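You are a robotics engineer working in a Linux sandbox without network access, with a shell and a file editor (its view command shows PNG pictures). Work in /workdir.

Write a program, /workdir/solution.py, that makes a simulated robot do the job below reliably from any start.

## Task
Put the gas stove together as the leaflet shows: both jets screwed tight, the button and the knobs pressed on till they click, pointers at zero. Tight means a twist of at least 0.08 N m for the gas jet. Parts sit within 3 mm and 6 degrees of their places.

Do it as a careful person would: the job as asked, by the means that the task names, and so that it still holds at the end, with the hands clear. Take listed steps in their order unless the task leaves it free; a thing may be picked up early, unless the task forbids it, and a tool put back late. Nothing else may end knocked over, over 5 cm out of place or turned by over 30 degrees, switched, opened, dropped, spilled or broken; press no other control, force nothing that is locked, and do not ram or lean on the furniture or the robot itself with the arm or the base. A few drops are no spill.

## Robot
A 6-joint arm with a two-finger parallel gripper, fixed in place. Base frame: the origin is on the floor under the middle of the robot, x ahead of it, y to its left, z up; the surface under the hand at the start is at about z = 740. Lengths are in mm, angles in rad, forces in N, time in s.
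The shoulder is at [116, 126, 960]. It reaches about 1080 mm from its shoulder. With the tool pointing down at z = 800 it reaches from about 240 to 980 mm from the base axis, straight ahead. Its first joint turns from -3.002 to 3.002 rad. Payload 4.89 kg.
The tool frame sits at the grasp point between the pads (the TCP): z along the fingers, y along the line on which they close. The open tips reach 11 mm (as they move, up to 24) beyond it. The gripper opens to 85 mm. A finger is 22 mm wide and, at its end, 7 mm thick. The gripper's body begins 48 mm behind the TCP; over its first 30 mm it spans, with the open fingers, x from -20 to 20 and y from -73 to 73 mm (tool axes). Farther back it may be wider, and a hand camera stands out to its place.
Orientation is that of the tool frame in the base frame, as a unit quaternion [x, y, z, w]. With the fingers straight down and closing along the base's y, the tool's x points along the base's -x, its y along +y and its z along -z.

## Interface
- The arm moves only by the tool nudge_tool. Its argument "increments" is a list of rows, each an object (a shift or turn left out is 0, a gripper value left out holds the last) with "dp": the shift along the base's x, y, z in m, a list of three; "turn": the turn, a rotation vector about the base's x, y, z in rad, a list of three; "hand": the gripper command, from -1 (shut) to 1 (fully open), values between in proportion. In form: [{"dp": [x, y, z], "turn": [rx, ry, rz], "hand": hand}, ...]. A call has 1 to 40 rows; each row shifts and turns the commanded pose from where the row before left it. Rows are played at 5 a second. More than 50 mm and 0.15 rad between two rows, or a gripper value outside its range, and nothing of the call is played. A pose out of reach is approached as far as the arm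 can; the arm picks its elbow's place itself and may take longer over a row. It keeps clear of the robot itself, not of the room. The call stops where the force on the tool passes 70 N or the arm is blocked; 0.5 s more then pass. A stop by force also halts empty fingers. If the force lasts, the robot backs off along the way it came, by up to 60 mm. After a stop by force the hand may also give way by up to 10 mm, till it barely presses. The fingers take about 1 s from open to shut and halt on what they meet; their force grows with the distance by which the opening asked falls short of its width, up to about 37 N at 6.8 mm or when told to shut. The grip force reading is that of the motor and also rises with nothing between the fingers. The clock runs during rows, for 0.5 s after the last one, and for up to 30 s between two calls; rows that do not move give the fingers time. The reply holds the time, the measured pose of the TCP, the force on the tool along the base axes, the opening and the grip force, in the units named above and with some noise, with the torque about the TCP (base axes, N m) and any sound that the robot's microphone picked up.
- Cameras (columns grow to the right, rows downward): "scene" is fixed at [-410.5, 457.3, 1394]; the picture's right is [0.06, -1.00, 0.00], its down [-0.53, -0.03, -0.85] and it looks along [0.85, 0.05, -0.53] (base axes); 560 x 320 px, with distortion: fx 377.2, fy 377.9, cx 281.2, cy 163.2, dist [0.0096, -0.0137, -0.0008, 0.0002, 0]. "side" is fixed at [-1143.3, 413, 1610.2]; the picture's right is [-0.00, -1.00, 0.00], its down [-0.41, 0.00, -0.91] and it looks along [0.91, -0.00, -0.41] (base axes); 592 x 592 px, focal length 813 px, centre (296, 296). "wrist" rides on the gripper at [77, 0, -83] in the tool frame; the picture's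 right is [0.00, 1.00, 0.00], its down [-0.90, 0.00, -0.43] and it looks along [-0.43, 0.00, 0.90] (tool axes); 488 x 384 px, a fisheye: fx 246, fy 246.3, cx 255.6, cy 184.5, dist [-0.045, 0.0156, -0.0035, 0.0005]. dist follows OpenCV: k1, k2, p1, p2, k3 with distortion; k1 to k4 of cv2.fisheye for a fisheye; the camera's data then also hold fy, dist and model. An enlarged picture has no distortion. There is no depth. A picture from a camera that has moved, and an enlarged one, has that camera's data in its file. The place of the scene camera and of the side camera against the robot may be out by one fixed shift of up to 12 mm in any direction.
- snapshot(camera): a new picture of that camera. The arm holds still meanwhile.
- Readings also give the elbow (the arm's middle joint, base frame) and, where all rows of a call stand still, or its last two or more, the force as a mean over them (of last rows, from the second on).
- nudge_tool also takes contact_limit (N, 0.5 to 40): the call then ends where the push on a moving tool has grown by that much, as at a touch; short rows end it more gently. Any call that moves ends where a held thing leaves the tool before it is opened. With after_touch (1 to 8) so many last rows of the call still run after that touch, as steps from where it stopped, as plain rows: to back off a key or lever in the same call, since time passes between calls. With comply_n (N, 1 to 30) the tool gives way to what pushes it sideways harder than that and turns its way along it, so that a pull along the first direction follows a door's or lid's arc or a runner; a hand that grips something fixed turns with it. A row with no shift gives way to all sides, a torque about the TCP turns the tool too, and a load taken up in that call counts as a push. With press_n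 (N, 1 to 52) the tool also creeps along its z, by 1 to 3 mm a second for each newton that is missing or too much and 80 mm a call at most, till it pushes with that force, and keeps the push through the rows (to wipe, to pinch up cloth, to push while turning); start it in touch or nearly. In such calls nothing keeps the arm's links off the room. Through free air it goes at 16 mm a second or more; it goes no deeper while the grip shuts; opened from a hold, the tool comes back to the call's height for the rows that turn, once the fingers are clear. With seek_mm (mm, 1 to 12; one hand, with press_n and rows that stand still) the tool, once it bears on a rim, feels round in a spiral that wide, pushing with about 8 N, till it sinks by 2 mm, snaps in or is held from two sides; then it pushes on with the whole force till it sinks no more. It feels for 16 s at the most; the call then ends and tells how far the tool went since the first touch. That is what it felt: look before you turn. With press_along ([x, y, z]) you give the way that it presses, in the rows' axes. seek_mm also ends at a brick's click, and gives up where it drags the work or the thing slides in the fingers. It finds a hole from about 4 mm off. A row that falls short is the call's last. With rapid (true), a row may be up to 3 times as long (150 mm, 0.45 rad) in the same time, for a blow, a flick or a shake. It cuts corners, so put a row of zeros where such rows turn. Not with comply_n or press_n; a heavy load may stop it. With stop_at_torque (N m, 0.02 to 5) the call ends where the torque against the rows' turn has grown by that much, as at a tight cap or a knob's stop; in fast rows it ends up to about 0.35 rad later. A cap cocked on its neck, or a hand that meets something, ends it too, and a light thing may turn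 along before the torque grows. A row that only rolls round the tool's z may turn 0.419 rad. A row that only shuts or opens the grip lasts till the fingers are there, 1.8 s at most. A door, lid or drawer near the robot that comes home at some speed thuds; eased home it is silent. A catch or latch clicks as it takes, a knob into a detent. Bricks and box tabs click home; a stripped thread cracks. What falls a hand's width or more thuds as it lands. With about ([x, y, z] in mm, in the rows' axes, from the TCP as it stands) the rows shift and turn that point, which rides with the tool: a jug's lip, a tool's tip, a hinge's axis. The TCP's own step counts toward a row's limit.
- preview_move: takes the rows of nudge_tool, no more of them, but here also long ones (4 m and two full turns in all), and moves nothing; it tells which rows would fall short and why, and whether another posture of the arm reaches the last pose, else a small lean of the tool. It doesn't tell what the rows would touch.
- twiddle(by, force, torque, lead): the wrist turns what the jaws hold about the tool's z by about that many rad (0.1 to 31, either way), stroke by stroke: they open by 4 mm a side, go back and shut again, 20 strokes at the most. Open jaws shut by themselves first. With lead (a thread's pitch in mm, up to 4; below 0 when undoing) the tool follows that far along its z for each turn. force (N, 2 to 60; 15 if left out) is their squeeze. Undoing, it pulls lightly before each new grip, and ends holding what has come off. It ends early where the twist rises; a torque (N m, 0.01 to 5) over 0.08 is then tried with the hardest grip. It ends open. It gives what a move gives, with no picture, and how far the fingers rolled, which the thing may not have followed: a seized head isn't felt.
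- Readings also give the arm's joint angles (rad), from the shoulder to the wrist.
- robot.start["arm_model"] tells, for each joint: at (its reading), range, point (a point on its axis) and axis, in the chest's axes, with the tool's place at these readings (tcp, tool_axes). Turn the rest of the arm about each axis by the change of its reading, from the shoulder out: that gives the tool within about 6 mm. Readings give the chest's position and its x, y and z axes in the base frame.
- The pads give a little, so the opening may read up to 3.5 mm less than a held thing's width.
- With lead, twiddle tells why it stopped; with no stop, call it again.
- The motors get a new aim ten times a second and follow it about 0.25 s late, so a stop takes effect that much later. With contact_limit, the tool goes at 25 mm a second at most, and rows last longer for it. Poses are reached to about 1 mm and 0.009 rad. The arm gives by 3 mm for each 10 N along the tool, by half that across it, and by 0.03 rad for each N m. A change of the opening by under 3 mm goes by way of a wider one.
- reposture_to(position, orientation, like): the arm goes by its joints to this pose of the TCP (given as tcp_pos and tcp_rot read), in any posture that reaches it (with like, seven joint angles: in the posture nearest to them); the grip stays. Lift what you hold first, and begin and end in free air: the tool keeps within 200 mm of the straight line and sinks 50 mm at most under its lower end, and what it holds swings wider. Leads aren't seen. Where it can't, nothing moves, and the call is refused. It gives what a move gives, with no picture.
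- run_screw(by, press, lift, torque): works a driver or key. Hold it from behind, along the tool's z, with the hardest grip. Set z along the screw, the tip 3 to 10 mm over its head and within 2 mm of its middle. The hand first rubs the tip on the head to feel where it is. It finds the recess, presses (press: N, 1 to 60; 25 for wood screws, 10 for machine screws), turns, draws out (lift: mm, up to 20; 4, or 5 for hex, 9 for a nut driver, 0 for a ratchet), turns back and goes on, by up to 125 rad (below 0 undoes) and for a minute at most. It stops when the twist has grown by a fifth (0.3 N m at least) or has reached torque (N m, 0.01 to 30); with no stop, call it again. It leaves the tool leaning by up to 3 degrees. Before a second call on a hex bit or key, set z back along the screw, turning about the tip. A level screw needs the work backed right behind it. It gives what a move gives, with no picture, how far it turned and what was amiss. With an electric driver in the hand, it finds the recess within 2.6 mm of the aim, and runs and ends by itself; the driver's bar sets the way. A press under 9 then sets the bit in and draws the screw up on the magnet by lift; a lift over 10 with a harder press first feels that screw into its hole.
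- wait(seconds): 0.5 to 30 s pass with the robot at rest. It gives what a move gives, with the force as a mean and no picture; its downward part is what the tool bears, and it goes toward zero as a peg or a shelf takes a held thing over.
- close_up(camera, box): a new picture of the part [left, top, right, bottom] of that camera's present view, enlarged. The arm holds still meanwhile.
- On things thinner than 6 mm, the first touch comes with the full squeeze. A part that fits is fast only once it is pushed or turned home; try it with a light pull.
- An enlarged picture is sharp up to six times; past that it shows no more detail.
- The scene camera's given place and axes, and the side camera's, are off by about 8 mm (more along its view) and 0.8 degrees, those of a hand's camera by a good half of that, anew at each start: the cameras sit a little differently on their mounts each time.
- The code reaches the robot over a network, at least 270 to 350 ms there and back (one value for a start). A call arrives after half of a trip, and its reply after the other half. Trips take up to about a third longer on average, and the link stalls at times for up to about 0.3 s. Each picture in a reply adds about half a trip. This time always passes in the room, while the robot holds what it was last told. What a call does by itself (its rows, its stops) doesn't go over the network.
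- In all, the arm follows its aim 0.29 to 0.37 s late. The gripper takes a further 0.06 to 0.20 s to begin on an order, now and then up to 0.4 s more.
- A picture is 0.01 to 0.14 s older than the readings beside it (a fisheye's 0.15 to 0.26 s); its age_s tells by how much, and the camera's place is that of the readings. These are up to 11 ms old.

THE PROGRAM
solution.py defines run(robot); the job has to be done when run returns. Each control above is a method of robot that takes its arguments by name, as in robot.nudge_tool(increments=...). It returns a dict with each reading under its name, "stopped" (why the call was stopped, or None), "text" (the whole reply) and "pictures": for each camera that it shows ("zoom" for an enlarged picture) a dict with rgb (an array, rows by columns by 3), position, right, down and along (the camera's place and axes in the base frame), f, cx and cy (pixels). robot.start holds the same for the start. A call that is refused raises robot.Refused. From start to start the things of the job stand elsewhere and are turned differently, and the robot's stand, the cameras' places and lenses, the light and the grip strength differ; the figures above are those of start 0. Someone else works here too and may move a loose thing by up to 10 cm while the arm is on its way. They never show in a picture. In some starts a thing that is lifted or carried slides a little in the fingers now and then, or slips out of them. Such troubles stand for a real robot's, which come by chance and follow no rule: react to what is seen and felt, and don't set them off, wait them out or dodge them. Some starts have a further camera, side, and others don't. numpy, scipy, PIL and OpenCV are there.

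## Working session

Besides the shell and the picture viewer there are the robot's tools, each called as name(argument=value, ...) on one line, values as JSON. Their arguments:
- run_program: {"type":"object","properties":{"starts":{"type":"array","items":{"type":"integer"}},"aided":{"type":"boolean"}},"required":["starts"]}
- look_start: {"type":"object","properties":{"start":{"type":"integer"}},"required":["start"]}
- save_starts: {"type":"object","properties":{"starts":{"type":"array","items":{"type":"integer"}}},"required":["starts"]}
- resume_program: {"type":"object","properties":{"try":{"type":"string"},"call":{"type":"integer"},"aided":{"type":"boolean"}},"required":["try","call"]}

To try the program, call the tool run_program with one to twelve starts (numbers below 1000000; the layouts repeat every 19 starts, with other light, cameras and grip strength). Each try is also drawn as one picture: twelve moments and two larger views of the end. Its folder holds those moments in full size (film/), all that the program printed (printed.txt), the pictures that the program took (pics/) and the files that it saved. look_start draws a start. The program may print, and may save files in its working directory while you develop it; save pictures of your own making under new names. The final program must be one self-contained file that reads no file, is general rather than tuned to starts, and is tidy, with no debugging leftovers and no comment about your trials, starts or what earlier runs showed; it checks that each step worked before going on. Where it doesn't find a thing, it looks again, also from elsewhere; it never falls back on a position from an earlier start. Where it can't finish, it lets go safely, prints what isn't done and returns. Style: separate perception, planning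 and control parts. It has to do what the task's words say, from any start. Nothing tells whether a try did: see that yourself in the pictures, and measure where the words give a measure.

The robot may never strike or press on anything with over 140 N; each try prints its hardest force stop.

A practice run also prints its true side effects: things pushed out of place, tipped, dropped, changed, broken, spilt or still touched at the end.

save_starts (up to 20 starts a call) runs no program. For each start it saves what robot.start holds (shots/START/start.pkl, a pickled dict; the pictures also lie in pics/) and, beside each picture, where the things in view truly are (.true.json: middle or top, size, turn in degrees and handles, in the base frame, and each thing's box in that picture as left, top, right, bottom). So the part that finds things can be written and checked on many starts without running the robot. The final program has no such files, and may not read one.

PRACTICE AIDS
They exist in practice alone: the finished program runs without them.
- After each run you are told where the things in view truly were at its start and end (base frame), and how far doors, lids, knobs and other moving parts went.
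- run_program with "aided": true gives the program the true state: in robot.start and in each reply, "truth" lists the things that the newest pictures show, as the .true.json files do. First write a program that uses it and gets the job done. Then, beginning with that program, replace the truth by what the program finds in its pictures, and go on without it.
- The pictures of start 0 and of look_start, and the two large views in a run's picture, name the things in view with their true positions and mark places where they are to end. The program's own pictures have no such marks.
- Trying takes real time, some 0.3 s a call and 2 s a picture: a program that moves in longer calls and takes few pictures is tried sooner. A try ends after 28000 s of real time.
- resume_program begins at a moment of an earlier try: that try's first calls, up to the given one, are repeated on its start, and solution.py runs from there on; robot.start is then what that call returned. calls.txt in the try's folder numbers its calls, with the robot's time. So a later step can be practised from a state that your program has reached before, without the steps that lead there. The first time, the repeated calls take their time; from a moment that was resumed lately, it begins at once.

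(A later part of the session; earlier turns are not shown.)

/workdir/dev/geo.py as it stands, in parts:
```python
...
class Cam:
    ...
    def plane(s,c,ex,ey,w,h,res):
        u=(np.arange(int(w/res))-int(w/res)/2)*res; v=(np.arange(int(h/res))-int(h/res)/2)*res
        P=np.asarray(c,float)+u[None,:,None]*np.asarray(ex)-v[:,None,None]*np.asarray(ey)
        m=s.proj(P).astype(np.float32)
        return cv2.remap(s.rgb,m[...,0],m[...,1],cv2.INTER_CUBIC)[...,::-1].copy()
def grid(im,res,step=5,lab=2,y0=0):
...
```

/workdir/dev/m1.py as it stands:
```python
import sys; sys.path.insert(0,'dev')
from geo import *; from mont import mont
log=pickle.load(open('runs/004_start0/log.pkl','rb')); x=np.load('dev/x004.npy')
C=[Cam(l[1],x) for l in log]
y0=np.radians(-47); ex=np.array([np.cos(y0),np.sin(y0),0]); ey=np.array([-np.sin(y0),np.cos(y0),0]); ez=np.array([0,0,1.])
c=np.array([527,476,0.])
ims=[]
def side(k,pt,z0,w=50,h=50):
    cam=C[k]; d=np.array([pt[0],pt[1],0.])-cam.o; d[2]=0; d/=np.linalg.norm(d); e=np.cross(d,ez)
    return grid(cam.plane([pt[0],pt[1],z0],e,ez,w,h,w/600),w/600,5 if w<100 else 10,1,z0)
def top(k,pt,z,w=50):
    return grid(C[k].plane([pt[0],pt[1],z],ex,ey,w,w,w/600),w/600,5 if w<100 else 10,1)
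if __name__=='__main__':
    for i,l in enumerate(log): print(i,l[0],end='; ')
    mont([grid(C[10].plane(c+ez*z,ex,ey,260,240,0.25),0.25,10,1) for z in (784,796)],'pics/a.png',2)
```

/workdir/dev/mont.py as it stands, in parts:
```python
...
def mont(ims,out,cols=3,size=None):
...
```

View /workdir/pics/a.png

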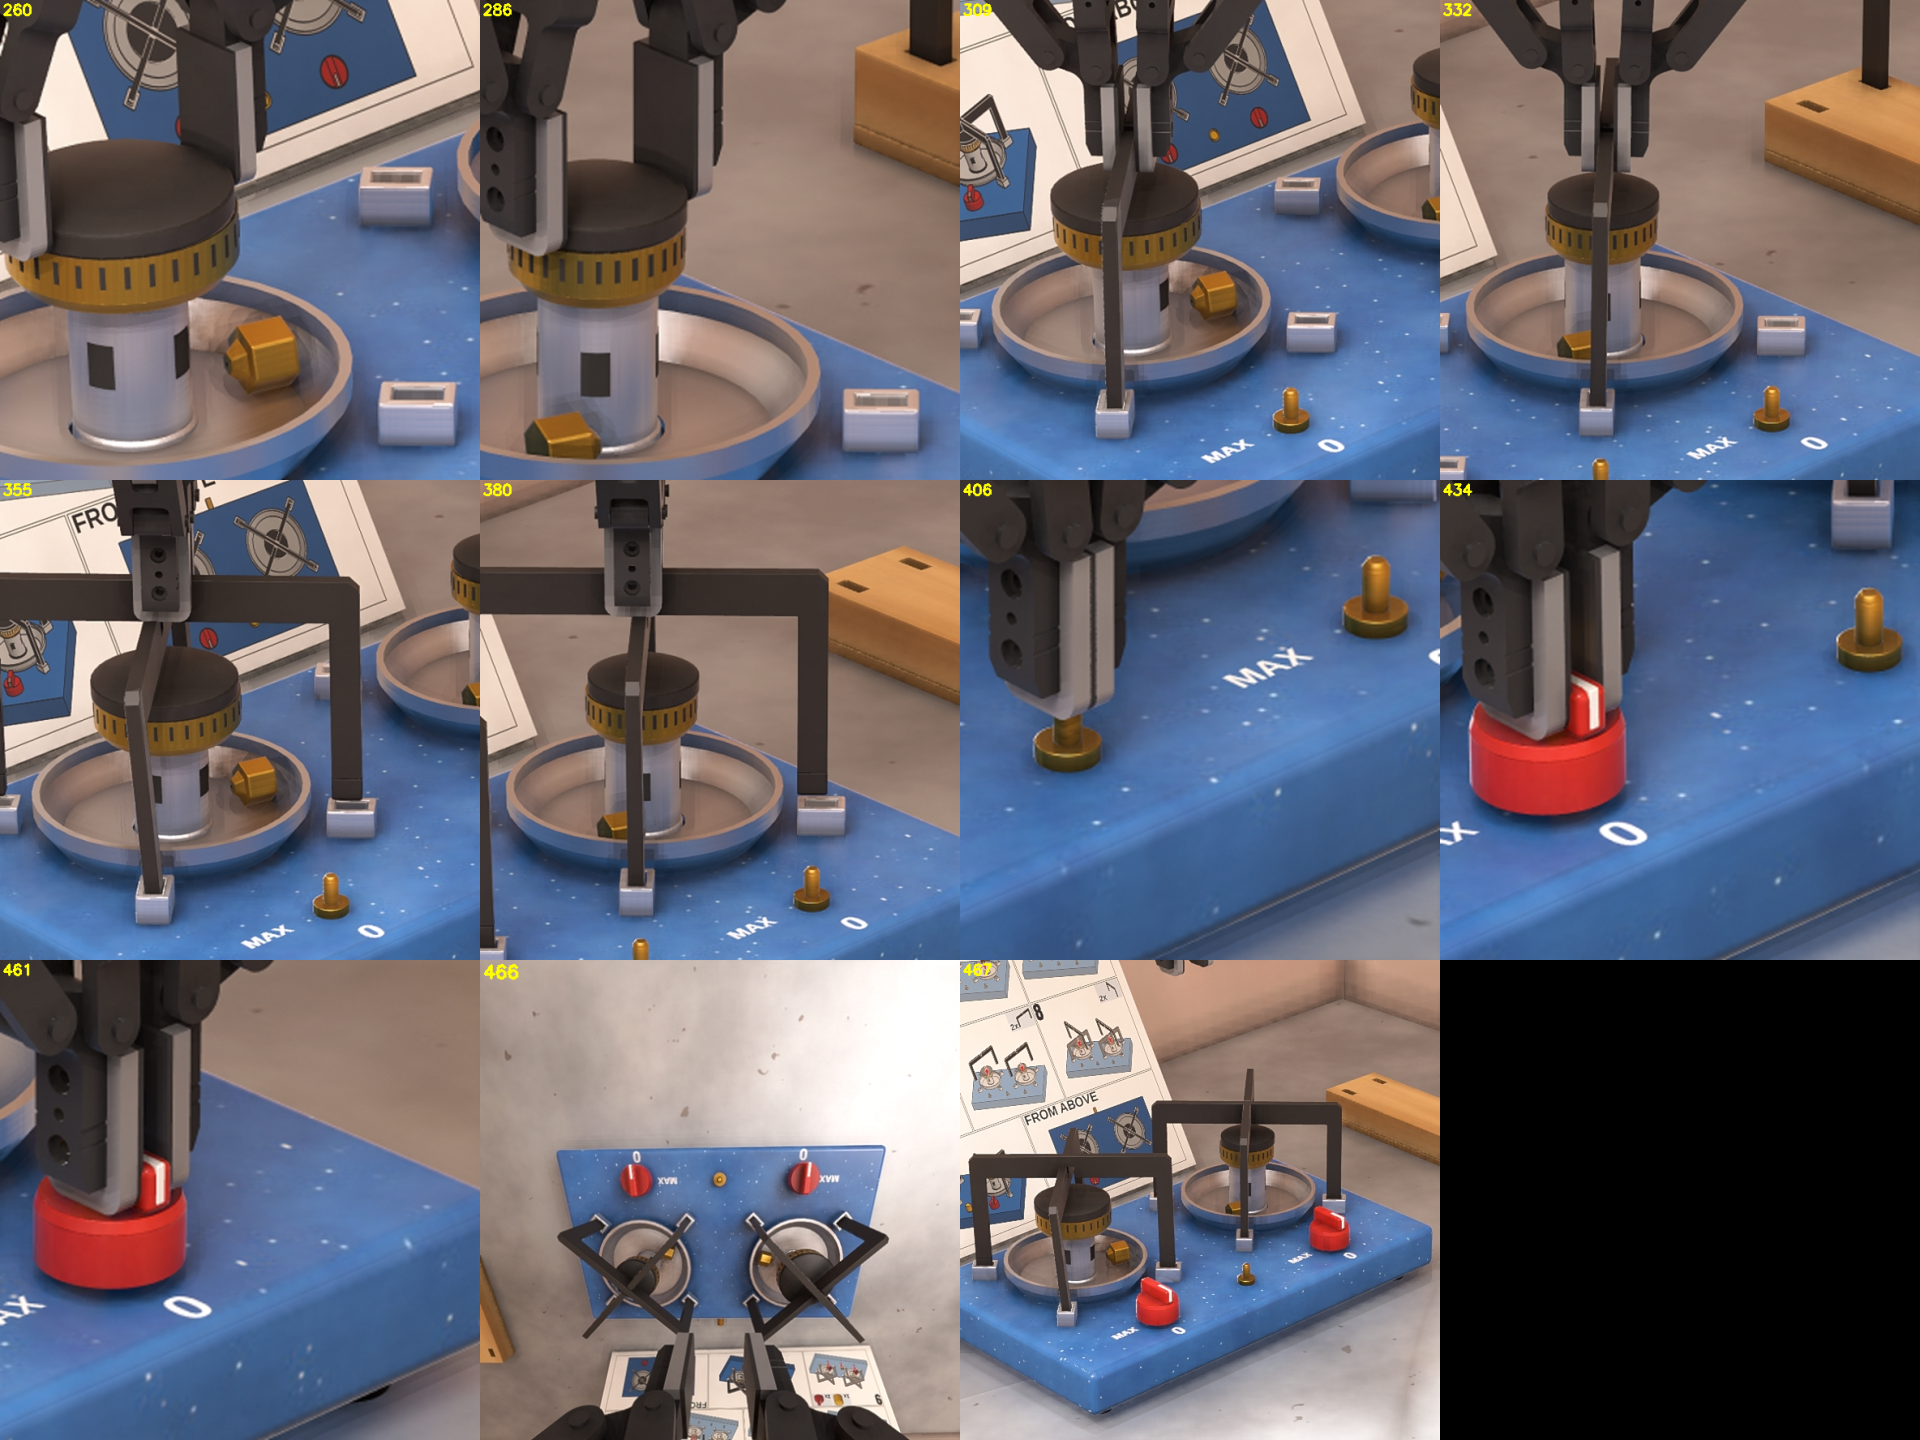

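```bash
cd /workdir; df -h . | tail -1; ls runs/008*/film; cat > dev/m4.py <<'E'
from m1 import *
log=pickle.load(open('runs/006_start0/log.pkl','rb')); C6=[Cam(l[1],x) for l in log]
S=lambda u,v,z: c+ex*u+ey*v+ez*z
ims=[grid(C6[k].plane(S(u,0,740),ex,ey,1000,1000,1.6),1.6,100,1) for k,u in ((1,300),(3,0),(5,-300))]
import glob
fs=sorted(glob.glob('runs/008*/film/*.png'))
ims+=[cv2.resize(cv2.imread(f),(625,357)) for f in (fs[0],fs[-3],fs[-1])]
mont(ims,'pics/a.png',3)
# leaflet by SIFT
sift=cv2.SIFT_create()
F=[sift.detectAndCompute(cv2.cvtColor(C6[k].rgb,cv2.COLOR_RGB2GRAY),None) for k in (1,3,5,6,7)]; cams=[C6[k] for k in (1,3,5,6,7)]
def ray(cm,uv):
    d=np.c_[(uv[:,0]-cm.p['cx'])/cm.p['f'],(uv[:,1]-cm.p['cy'])/cm.p['f'],np.ones(len(uv))]@cm.A.T; return d/np.linalg.norm(d,axis=1)[:,None]
pts=[]
for i in range(5):
  for j in range(i):
    m=[a for a,b in cv2.BFMatcher().knnMatch(F[i][1],F[j][1],k=2) if a.distance<0.8*b.distance]
    d1=ray(cams[i],np.array([F[i][0][a.queryIdx].pt for a in m])); d2=ray(cams[j],np.array([F[j][0][a.trainIdx].pt for a in m]))
    n=np.cross(d1,d2); b=cams[j].o-cams[i].o; gap=np.abs(n@b)/np.linalg.norm(n,axis=1)
    t=np.einsum('ij,ij->i',np.cross(b,d2),n)/(n**2).sum(1); P=cams[i].o+d1*t[:,None]
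    ok=(gap<1.5)&(t>100)&(t<1500); pts.append(P[ok]); print(i,j,len(m),ok.sum())
P=np.vstack(pts); L=np.c_[(P-c)@ex,(P-c)@ey,P[:,2]]; L=L[(L[:,1]>120)&(L[:,2]>745)&(np.abs(L[:,0])<300)]
A=np.c_[np.ones(len(L)),L[:,0],L[:,2]-740]; w=np.ones(len(L),bool)
for th in (40,20,8,3): k=np.linalg.lstsq(A[w],L[w,1],rcond=None)[0]; w=np.abs(A@k-L[:,1])<th
print(k,w.sum(),len(w),L[w].min(0),L[w].max(0))
E
python3 dev/m4.py
```

```text
/dev/vda        252G  1.6G   80G   2% /
00_0s.png
01_26s.png
02_61s.png
03_90s.png
04_114s.png
05_211s.png
06_264s.png
07_369s.png
08_458s.png
09_566s.png
10_796s.png
11_876s.png
1 0 143 42
2 0 78 4
2 1 141 56
3 0 65 0
3 1 185 66
3 2 121 61
4 0 71 27
4 1 110 56
4 2 46 4
4 3 78 8
[166.45304051   0.0249454    0.5972173 ] 119 290 [-223.48237036  173.50962326  758.74146954] [149.47585779 316.05381498 997.76579967]
```

View /workdir/pics/a.png

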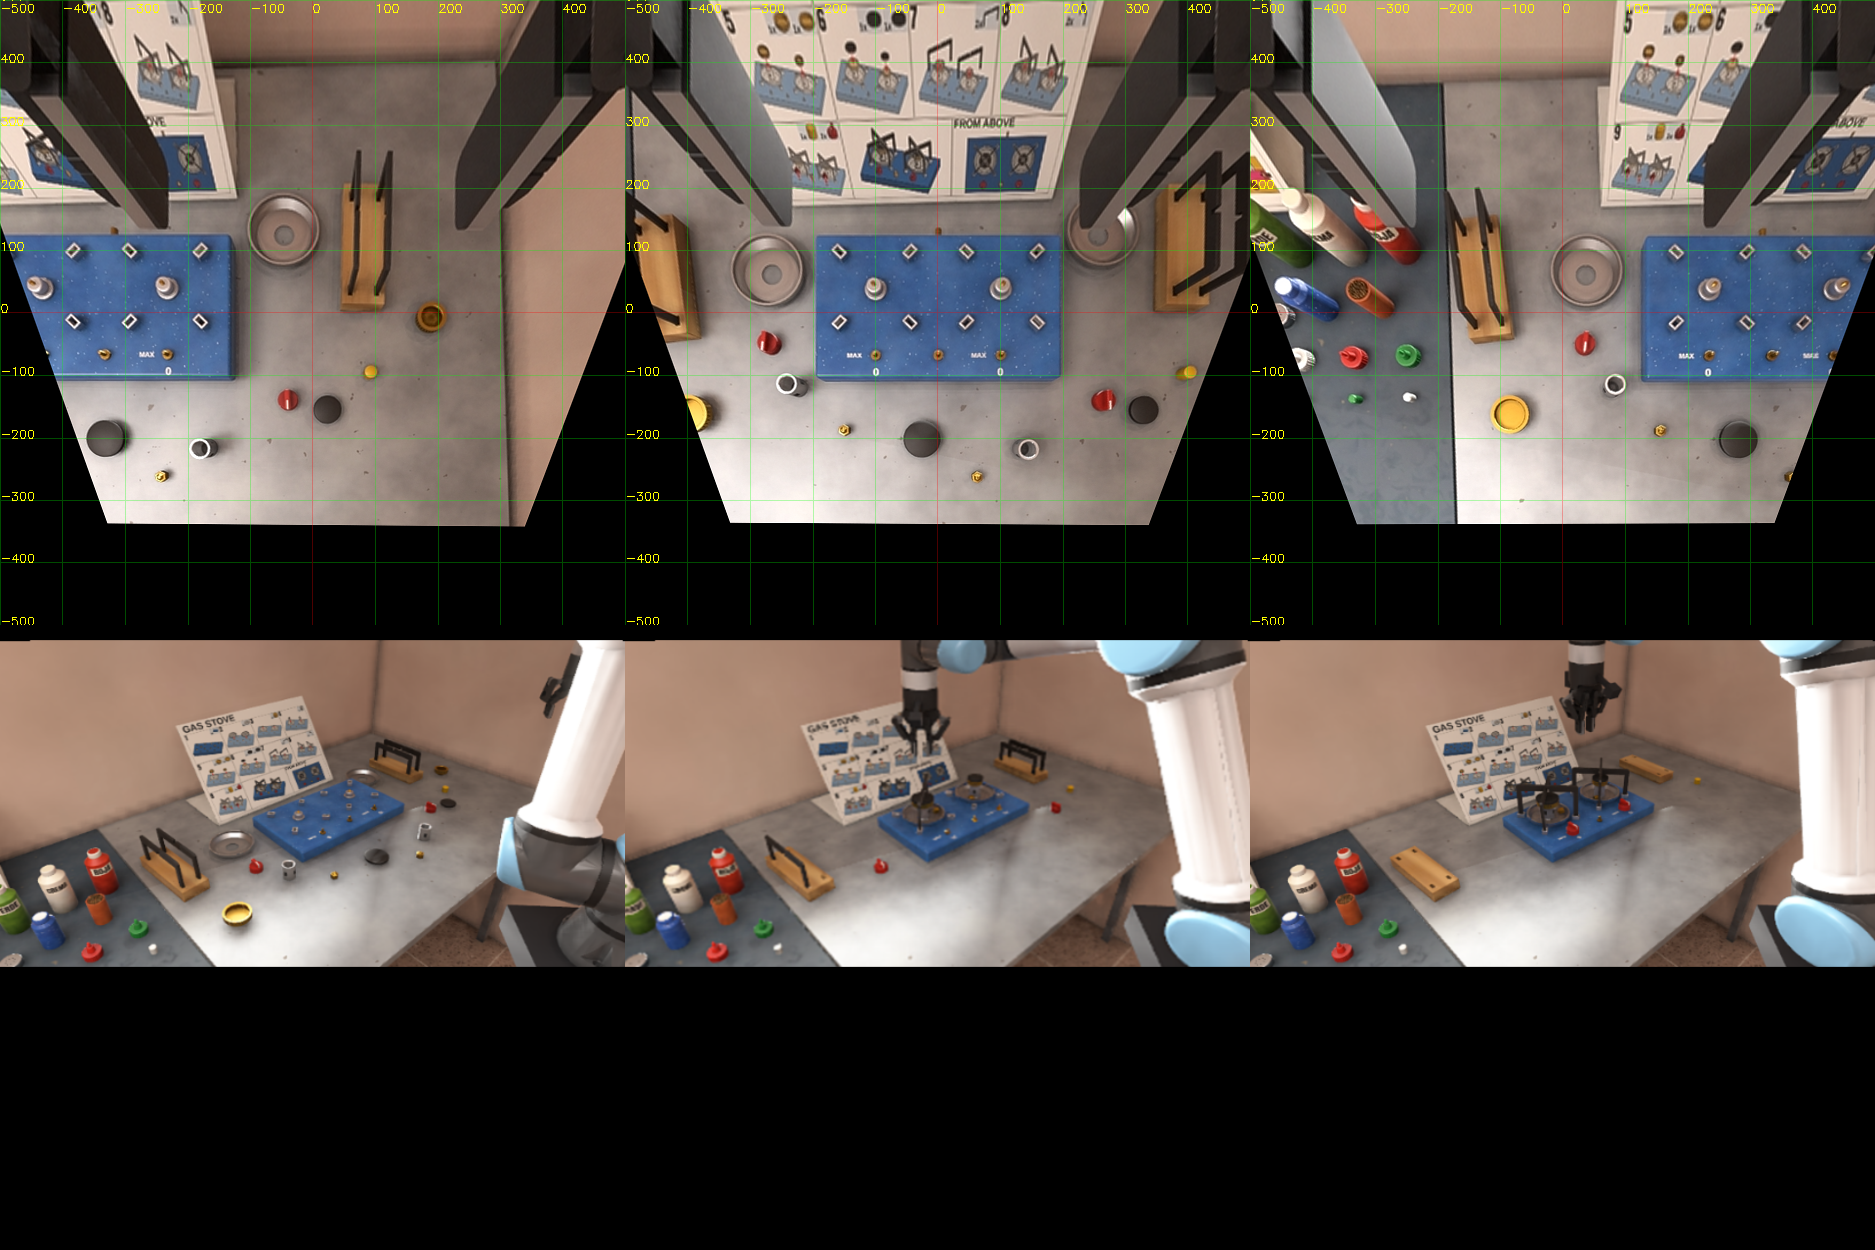

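```bash
cd /workdir; ls; ls dev runs; cat dev/base.py; cat dev/geo.py
```

```text
dev
pics
runs
shots
solution.py
start0
dev:
base.py
cal0.py
e1.py
e2.py
e3.py
e4.py
e5.py
e6.py
geo.py
m1.py
m2.py
m3.py
m4.py
mont.py
x004.npy

runs:
002_start0
003_start0
004_start0
005_start0
006_start0
007_start0
008_start0
import numpy as np, cv2, pickle, time
from scipy.spatial.transform import Rotation as Rot
def down(yaw):
    c,s=np.cos(yaw),np.sin(yaw)
    return np.array([[-c,-s,0],[-s,c,0],[0,0,-1.]])
class A:
    def __init__(s,robot):
        s.r=robot; s.last=robot.start; s.log=[]; s.upd(robot.start)
    def upd(s,r):
        s.last=r
        if 'tcp_pos' in r:
            s.p=np.array(r['tcp_pos'],float); s.R=Rot.from_quat(r['tcp_rot']).as_matrix()
        return r
    def rows(s,p,R,step=45.,ang=0.14):
        d=np.array(p,float)-s.p; w=Rot.from_matrix(R@s.R.T).as_rotvec()
        n=int(max(1,np.ceil(np.linalg.norm(d)/step),np.ceil(np.linalg.norm(w)/ang)))
        return [dict(dp=list(d/n/1000),turn=list(w/n)) for _ in range(n)]
    def go(s,p,R=None,step=45.,v=False,**k):
        R=s.R if R is None else R
        rows=s.rows(p,R,step)
        for i in range(0,len(rows),40):
            r=s.upd(s.r.nudge_tool(increments=rows[i:i+40],**k))
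        if v: print(r['text'])
        else: print('go',np.round(p,1),'err',(s.p-p).round(2),'rot',Rot.from_matrix(s.R@R.T).as_rotvec().round(4),r['stopped'],'F',r['wrist_force'],'t',r['time'])
        return r
    def hand(s,h,n=1,v=False):
        r=s.upd(s.r.nudge_tool(increments=[dict(hand=h)]*n))
        print(r['text'] if v else ('hand',h,r['width'],r['finger_force'],r['wrist_force'],r['tcp_pos']))
        return r
    def snap(s,tag='',cam='wrist'):
        r=s.r.snapshot(camera=cam); pic=r['pictures'][cam]; s.log.append((tag,pic,s.p.copy(),s.R.copy())); return pic
    def zoom(s,box,tag='',cam='wrist'):
        r=s.r.close_up(camera=cam,box=[int(b) for b in box]); pic=r['pictures']['zoom']; s.log.append((tag,pic,s.p.copy(),s.R.copy())); return pic
    def save(s,name='log.pkl'):
        pickle.dump(s.log,open(name,'wb'))
CAM=np.array([77,0,-83.]); ALONG=np.array([-0.4307,0,0.9024])
def view(pt,yaw,dist):
    R=down(yaw); return np.array(pt,float)-R@(CAM+ALONG*dist),R
CR=np.array([[0,1,0],[-0.9024,0,-0.4307],[-0.4307,0,0.9024]])
def fish(a,pt):
    v=CR@(a.R.T@(np.array(pt,float)-a.p)-CAM)
    r=np.hypot(v[0],v[1]); th=np.arctan2(r,v[2]); k=[-0.045,0.0156,-0.0035,0.0005]
    td=th*(1+k[0]*th**2+k[1]*th**4+k[2]*th**6+k[3]*th**8)
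    return np.array([255.6+246*td*v[0]/max(r,1e-9),184.5+246.3*td*v[1]/max(r,1e-9)]),np.linalg.norm(v)
def zat(a,pt,mm,tag=''):
    u,d=fish(a,pt); h=max(40,246*mm/2/d)
    return a.zoom([max(0,u[0]-h),max(0,u[1]-h),min(488,u[0]+h),min(384,u[1]+h)],tag)
def tview(pt,yaw,dist,tilt=0,off=0.):
    R=down(yaw)@Rot.from_rotvec([0,tilt,0]).as_matrix()
    al=Rot.from_rotvec([0,off,0]).as_matrix()@ALONG
    return np.array(pt,float)-R@(CAM+al*dist),R
def touch(a,dz=30,lim=3,step=2.0,v=True):
    n=int(np.ceil(dz/step))
    r=a.upd(a.r.nudge_tool(increments=[dict(dp=[0,0,-step/1000])]*n,contact_limit=lim))
    if v: print('touch',r['tcp_pos'],r['wrist_force'],r['wrist_torque'],r['width'],r['stopped'],r['time'])
    return r
def fine(a,p,R=None):
    R=a.R if R is None else R
    for i in range(4):
        if np.abs(a.p-p).max()<0.6 and i: break
        a.upd(a.r.nudge_tool(increments=a.rows(p,R if i==0 else a.R,step=20)))
def H(w): return float(np.clip(w/42.5-1,-1,1))
def ext(a,cam,pt,mm,tag=''):
    p=a.r.start['pictures'][cam]; v=np.array([p['right'],p['down'],p['along']])@(np.array(pt)-p['position'])
    u=np.array([p['cx'],p['cy']])+p['f']*v[:2]/v[2]; h=p['f']*mm/2/v[2]
    return a.zoom([u[0]-h,u[1]-h,u[0]+h,u[1]+h],tag,cam)
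def tip(w): return np.interp(w,[0,16,30,44,58,70,85],[24,24.2,23.6,22,19.4,16.4,11.1])
def short(r,tag=''):
    ex=[l for l in r['text'].split('\n') if not l.startswith(('time','tcp_','wrist_','width','finger_f','joint','elbow','chest'))]
    print(tag,'t',r['time'],r['tcp_pos'],'F',r['wrist_force'],'T',r['wrist_torque'],'w',r['width'],r['finger_force'],'|'.join(ex)[:400])
class Q(A):
    def go(s,p,R=None,step=45.,**k):
        R=s.R if R is None else R
        rows=s.rows(p,R,step)
        for i in range(0,len(rows),40): r=s.upd(s.r.nudge_tool(increments=rows[i:i+40],**k))
        if r['stopped']: short(r,'go')
        return r
    def hand(s,h):
        return s.upd(s.r.nudge_tool(increments=[dict(hand=h)]))
    def n(s,rows,tag='',**k):
        r=s.upd(s.r.nudge_tool(increments=rows,**k)); short(r,tag); return r
BIAS=np.array([0.3,0.7,0])
y0=np.radians(42.85)
ex=np.array([np.cos(y0-np.pi/2),np.sin(y0-np.pi/2),0]); ey=np.array([np.cos(y0),np.sin(y0),0])
O=np.array([527,476,0.])+ex*-0.5+ey*14.2-BIAS
S=lambda u,v,z: O+ex*u+ey*v+[0,0,z]
def pick(a,pt,yaw,w,zt,clear=18,tag=''):
    P=np.array([*pt,zt+tip(w)])-BIAS; R=down(yaw)
    a.hand(H(w+clear)); a.go([*pt,960],R); a.go(P+[0,0,30]); fine(a,P+[0,0,25],R); touch(a,20,6,4,False); fine(a,P)
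    r=a.hand(-1); short(r,tag+' grip'); d=a.p-P
    a.go(a.p+[0,0,30],step=10); a.go([*pt,960]); return d
SIDE=dict(position=np.array([-1143.3,413.,1610.2]),right=[-0.0008,-1.0,0.0],down=[-0.4131,0.0003,-0.9107],along=[0.9107,-0.0007,-0.4131],f=813.3,cx=296.,cy=296.)
def ext(a,cam,pt,mm,tag=''):
    p=SIDE; v=np.array([p['right'],p['down'],p['along']])@(np.array(pt)-p['position'])
    u=np.array([p['cx'],p['cy']])+p['f']*v[:2]/v[2]; h=p['f']*mm/2/v[2]
    return a.zoom([u[0]-h,u[1]-h,u[0]+h,u[1]+h],tag,'side')
def place(a,P,yaw,lead,w,force=6,tag='',clear=14,look=False):
    a.go([*P[:2],1000 if lead>50 else 960],down(yaw)); a.go(P+[0,0,lead+15]); fine(a,P+[0,0,lead+4],down(yaw)); print(tag,(a.p-P).round(1))
    short(touch(a,lead+7,3,1.5,False),'touch'); print((a.p-P).round(1))
    if a.p[2]-P[2]>1.2 or force>6:
        a.n([{}]*3,'seek',press_n=force,seek_mm=3); print((a.p-P).round(1))
    if look: ext(a,'side',P-[0,0,30],120)
    a.hand(H(w+clear)); a.go(a.p+[0,0,40],step=10); a.go([*P[:2],960])
import pickle, numpy as np, cv2
from scipy.spatial.transform import Rotation as Rot
np.set_printoptions(suppress=True,linewidth=200)
class Cam:
    def __init__(s,p,x=np.zeros(6)):
        M=np.array([p['right'],p['down'],p['along']]).T
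        u,_,v=np.linalg.svd(M); A=u@v
        s.o=np.array(p['position'])+A@x[:3]; s.A=A@Rot.from_rotvec(x[3:6]).as_matrix(); s.p=p; s.rgb=p['rgb']
    def proj(s,P):
        v=(np.asarray(P,float)-s.o)@s.A; p=s.p
        return np.stack([p['cx']+p['f']*v[...,0]/v[...,2],p['cy']+p['f']*v[...,1]/v[...,2]],-1)
    def plane(s,c,ex,ey,w,h,res):
        u=(np.arange(int(w/res))-int(w/res)/2)*res; v=(np.arange(int(h/res))-int(h/res)/2)*res
        P=np.asarray(c,float)+u[None,:,None]*np.asarray(ex)-v[:,None,None]*np.asarray(ey)
        m=s.proj(P).astype(np.float32)
        return cv2.remap(s.rgb,m[...,0],m[...,1],cv2.INTER_CUBIC)[...,::-1].copy()
def grid(im,res,step=5,lab=2,y0=0):
    h,w=im.shape[:2]; o=im.copy()
    n=int(max(h,w)*res/2/step)+1
    for k in range(-n,n+1):
        x=int(round(w/2+k*step/res)); y=int(round(h/2-k*step/res))
        cv2.line(o,(x,0),(x,h),(0,255,0) if k else (0,0,255),1); cv2.line(o,(0,y),(w,y),(0,255,0) if k else (0,0,255),1)
    im=cv2.addWeighted(im,0.7,o,0.3,0)
    for k in range(-n,n+1):
        x=int(round(w/2+k*step/res)); y=int(round(h/2-k*step/res))
        if k%lab==0:
            cv2.putText(im,f'{k*step:g}',(x,12),0,0.4,(0,255,255),1); cv2.putText(im,f'{k*step+y0:g}',(0,y),0,0.4,(0,255,255),1)
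    return im
```

```bash
cd /workdir; cat dev/cal0.py; cat dev/e6.py; cat dev/mont.py; cat dev/m4.py
```

```text
import pickle, numpy as np, cv2
from scipy.spatial.transform import Rotation as Rot
from scipy.spatial import cKDTree
from scipy.optimize import least_squares
log=pickle.load(open('runs/004_start0/log.pkl','rb'))
def axes(p): 
    M=np.array([p['right'],p['down'],p['along']]).T
    u,_,v=np.linalg.svd(M); return u@v
for t,p,tp,tR in log[:12]:
    print(t,(tR.T@(p['position']-tp)).round(2),Rot.from_matrix(tR.T@axes(p)).as_rotvec().round(4),p['f'])
def speck(p):
    im=p['rgb'].astype(np.float32); g=im[...,0]
    blue=(im[...,2]>1.15*im[...,0]).astype(np.uint8)
    blue=cv2.morphologyEx(blue,cv2.MORPH_CLOSE,np.ones((7,7),np.uint8))
    blue=cv2.erode(blue,np.ones((9,9),np.uint8))
    d=cv2.GaussianBlur(g,(0,0),1.2)-cv2.GaussianBlur(g,(0,0),3)
    mx=(d==cv2.dilate(d,np.ones((7,7))))&(d>6)&(blue>0)
    out=[]
    for y,x in zip(*np.nonzero(mx)):
        if min(x,y)<4 or max(x,y)>482: continue
        dx=(d[y,x+1]-d[y,x-1])/2/(2*d[y,x]-d[y,x+1]-d[y,x-1]); dy=(d[y+1,x]-d[y-1,x])/2/(2*d[y,x]-d[y+1,x]-d[y-1,x])
        out.append((x+dx,y+dy))
    return np.array(out)
V=[l[1] for l in log if l[0]=='cal']
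S=[speck(p) for p in V]
print([len(s) for s in S])
def back(p,uv,x):
    A=axes(p); o=p['position']+A@x[:3]; A=A@Rot.from_rotvec(x[3:6]).as_matrix()
    f=p['f']*(1+x[7])
    d=np.c_[(uv[:,0]-p['cx'])/f,(uv[:,1]-p['cy'])/f,np.ones(len(uv))]@A.T
    z=x[6]
    for _ in range(2):
        q=o+d*((z-o[2])/d[:,2])[:,None]
        z=x[6]+x[8]*(q[:,0]-527)+x[9]*(q[:,1]-476)
    return q[:,:2]
x=np.zeros(10); x[6]=780
def match(a,b,rng,tol):
    d=(a[:,None]-b[None]).reshape(-1,2); d=d[np.hypot(*d.T)<rng]
    t=cKDTree(d); n=t.query_ball_point(d,tol,return_length=True); s=d[np.argmax(n)]
    dist,j=cKDTree(b).query(a-s); i=np.nonzero(dist<tol)[0]
    return i,j[i],s
for it,(rng,tol) in enumerate([(20,1.2),(5,0.8),(2,0.6)]):
    P=[back(p,s,x) for p,s in zip(V,S)]
    M=[]
    for a in range(len(V)):
        for b in range(a):
            i,j,s=match(P[a],P[b],rng,tol)
            if b==0: print(it,a,b,len(i),s.round(2))
            if len(i)>15: M.append((a,b,i,j))
    def res(x,free):
        P=[back(p,s,x) for p,s in zip(V,S)]
        return np.concatenate([(P[a][i]-P[b][j]).ravel() for a,b,i,j in M]+[x[7:]*free])
    r=least_squares(res,x,args=(1e5,),loss='soft_l1',f_scale=0.3,x_scale='jac'); x=r.x
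    print(x.round(4),np.sqrt(np.mean(r.fun**2)))
P=[back(p,s,x) for p,s in zip(V,S)]
for a,b,i,j in M:
    if b==0: print(a,(P[a][i]-P[b][j]).mean(0).round(2),(P[a][i]-P[b][j]).std(0).round(2))
np.save('dev/x004.npy',x)
r=least_squares(res,x,args=(0,),loss='soft_l1',f_scale=0.3,x_scale='jac'); x=r.x
print(x.round(4),np.sqrt(np.mean(r.fun**2)))
P=[back(p,s,x) for p,s in zip(V,S)]
for a,b,i,j in M:
    if b==0: print(a,(P[a][i]-P[b][j]).mean(0).round(2),(P[a][i]-P[b][j]).std(0).round(2))
x[7:]=0; x[6]=786.1
def res2(y): return res(np.r_[y,786.1,0,0,0],0)
r=least_squares(res2,x[:6],loss='soft_l1',f_scale=0.3,x_scale='jac'); print('fixed',r.x,np.sqrt(np.mean(r.fun**2))); np.save('dev/x004.npy',r.x)
for k in (0.5,-0.5):
  for V_ in V: V_['cx']+=k; V_['cy']+=k
  r=least_squares(res2,x[:6],loss='soft_l1',f_scale=0.3,x_scale='jac'); print(k,'fixed',r.x,np.sqrt(np.mean(r.fun**2)))
  r=least_squares(res,x,args=(1e5,),loss='soft_l1',f_scale=0.3,x_scale='jac'); print(k,'free',r.x[:7],np.sqrt(np.mean(r.fun**2)))
  for V_ in V: V_['cx']-=k; V_['cy']-=k
def run(robot):
    a=Q(robot)
    a.hand(H(30)); P=S(-90,0,802+4+3+24.1); a.go([*P[:2],900],down(y0)); a.go(P+[0,0,25]); fine(a,P+[0,0,20]); touch(a,20,3,2,False); fine(a,P)
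    for k in range(4):
        r=a.upd(robot.twiddle(by=31,force=20,torque=0.15,lead=1.0)); short(r,'twiddle'); print((a.p-P).round(1))
        if r['stopped']: break
    a.hand(H(32)); a.go(a.p+[0,0,30],step=10); a.hand(-1); short(touch(a,25,3,1.5,False),'jet top'); a.go([*P[:2],900],down(y0))
    a.go(S(90,0,860)); short(touch(a,25,3,1.5,False),'jet top'); a.go(S(90,0,900))
    for u,c in ((-90,[286,556]),(90,[459,230])):
        d=pick(a,c,y0,30,762,16,'tube')
        place(a,S(u,0,790+22+tip(30))+d,y0,30,30,tag='tube')
    for u,c,w in ((-90,[146,642],58),(90,[844,115],44)):
        d=pick(a,c,y0,w,752,16,'crown')
        place(a,S(u,0,822+12+tip(w))+d,y0,9,w,tag='crown')
    for u,c,w in ((-90,[362,356],58),(90,[633,134],44)):
        d=pick(a,c,y0,w,746.5,16,'cap')
        place(a,S(u,0,840+6.5+tip(w))+d,y0,8,w,tag='cap',look=True)
    for u,c,yw,t in ((-90,[286,800],50,45),(90,[837,279],42,45),(-90,[255,825],50,135),(90,[864,249],42,135)):
        P=np.array([*c,826+24.1])-BIAS; R=down(np.radians(yw))
        a.hand(H(22)); a.go([*c,960],R); a.go(P+[0,0,30]); fine(a,P+[0,0,25],R); touch(a,20,6,4,False); fine(a,P)
        r=a.hand(-1); short(r,'bar grip'); d=a.p-P
        a.go(a.p+[0,0,30],step=10); a.go([*c,1030])
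        ty=y0-np.pi/2+np.radians(t); d=down(ty)@R.T@d
        P=S(u,0,786+80+24.1)+d; a.go([*P[:2],1030],down(ty)); a.go(P+[0,0,60])
        fine(a,P+[0,0,18],down(ty)); print('bar',(a.p-P).round(1))
        short(touch(a,22,4,1.5,False),'touch'); print((a.p-P).round(1))
        a.n([{}]*3,'seek',press_n=8,seek_mm=3); print((a.p-P).round(1)); ext(a,'side',P-[0,0,60],190)
        a.hand(H(22)); a.go(a.p+[0,0,40],step=10); a.go([*P[:2],1000])
    c0=np.array([527,476,0.])
    for u,c,yw,w,zt,tag in ((0,[721.4,126.1],y0,19,748,'button'),(-90,[307,634],np.radians(37),8,756,'knob'),(90,(c0+ex*261.3-ey*142)[:2],np.radians(45),8,756,'knob')):
        d=pick(a,c,yw,w,zt,16,tag)
        P=S(u,-95,790+zt-740+24.1)+d
        a.go([*P[:2],960],down(y0)); a.go(P+[0,0,30]); fine(a,P+[0,0,16],down(y0)); print(tag,(a.p-P).round(1))
        short(touch(a,19,3,1.5,False),'touch'); print((a.p-P).round(1))
        a.n([{}]*3,'seek',press_n=8,seek_mm=3); print((a.p-P).round(1))
        for f in (15,25,35):
            a.n([{}]*8,'press',press_n=f); print((a.p-P).round(1))
        ext(a,'side',P-[0,0,30],100)
        a.hand(H(w+14)); a.go(a.p+[0,0,40],step=10); a.go([*P[:2],960])
    a.go(S(0,-30,1050)); zat(a,S(0,-30,800),380); ext(a,'side',S(0,0,820),380)
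import sys, cv2, numpy as np, glob
def mont(ims,out,cols=3,size=None):
    ims=[cv2.imread(i) if isinstance(i,str) else i for i in ims]
    if size: ims=[cv2.resize(i,(size,int(size*i.shape[0]/i.shape[1])),interpolation=cv2.INTER_AREA) for i in ims]
    h=max(i.shape[0] for i in ims); w=max(i.shape[1] for i in ims)
    rows=(len(ims)+cols-1)//cols
    c=np.zeros((rows*h,cols*w,3),np.uint8)
    for k,i in enumerate(ims):
        if i.ndim==2: i=cv2.cvtColor(i,cv2.COLOR_GRAY2BGR)
        c[k//cols*h:k//cols*h+i.shape[0],k%cols*w:k%cols*w+i.shape[1]]=i
    cv2.imwrite(out,c)
if __name__=='__main__':
    run=sys.argv[1]; cols=int(sys.argv[2]); size=int(sys.argv[3]) or None
    fs=[]
    for a in sys.argv[4:]:
        r=[int(x) for x in a.split('-')]
        for n in range(r[0],r[-1]+1):
            fs+=sorted(glob.glob(f'/workdir/runs/{run}*/pics/{n:03d}_*.png'))
    ims=[]
    for f in fs:
        i=cv2.imread(f); cv2.putText(i,f.split('/')[-1][:3],(3,18),0,0.6,(0,255,255),2); ims.append(i)
    mont(ims,'/workdir/pics/a.png',cols,size)
from m1 import *
log=pickle.load(open('runs/006_start0/log.pkl','rb')); C6=[Cam(l[1],x) for l in log]
S=lambda u,v,z: c+ex*u+ey*v+ez*z
ims=[grid(C6[k].plane(S(u,0,740),ex,ey,1000,1000,1.6),1.6,100,1) for k,u in ((1,300),(3,0),(5,-300))]
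import glob
fs=sorted(glob.glob('runs/008*/film/*.png'))
ims+=[cv2.resize(cv2.imread(f),(625,357)) for f in (fs[0],fs[-3],fs[-1])]
mont(ims,'pics/a.png',3)
# leaflet by SIFT
sift=cv2.SIFT_create()
F=[sift.detectAndCompute(cv2.cvtColor(C6[k].rgb,cv2.COLOR_RGB2GRAY),None) for k in (1,3,5,6,7)]; cams=[C6[k] for k in (1,3,5,6,7)]
def ray(cm,uv):
    d=np.c_[(uv[:,0]-cm.p['cx'])/cm.p['f'],(uv[:,1]-cm.p['cy'])/cm.p['f'],np.ones(len(uv))]@cm.A.T; return d/np.linalg.norm(d,axis=1)[:,None]
pts=[]
for i in range(5):
  for j in range(i):
    m=[a for a,b in cv2.BFMatcher().knnMatch(F[i][1],F[j][1],k=2) if a.distance<0.8*b.distance]
    d1=ray(cams[i],np.array([F[i][0][a.queryIdx].pt for a in m])); d2=ray(cams[j],np.array([F[j][0][a.trainIdx].pt for a in m]))
    n=np.cross(d1,d2); b=cams[j].o-cams[i].o; gap=np.abs(n@b)/np.linalg.norm(n,axis=1)
    t=np.einsum('ij,ij->i',np.cross(b,d2),n)/(n**2).sum(1); P=cams[i].o+d1*t[:,None]
    ok=(gap<1.5)&(t>100)&(t<1500); pts.append(P[ok]); print(i,j,len(m),ok.sum())
P=np.vstack(pts); L=np.c_[(P-c)@ex,(P-c)@ey,P[:,2]]; L=L[(L[:,1]>120)&(L[:,2]>745)&(np.abs(L[:,0])<300)]
A=np.c_[np.ones(len(L)),L[:,0],L[:,2]-740]; w=np.ones(len(L),bool)
for th in (40,20,8,3): k=np.linalg.lstsq(A[w],L[w,1],rcond=None)[0]; w=np.abs(A@k-L[:,1])<th
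print(k,w.sum(),len(w),L[w].min(0),L[w].max(0))
```

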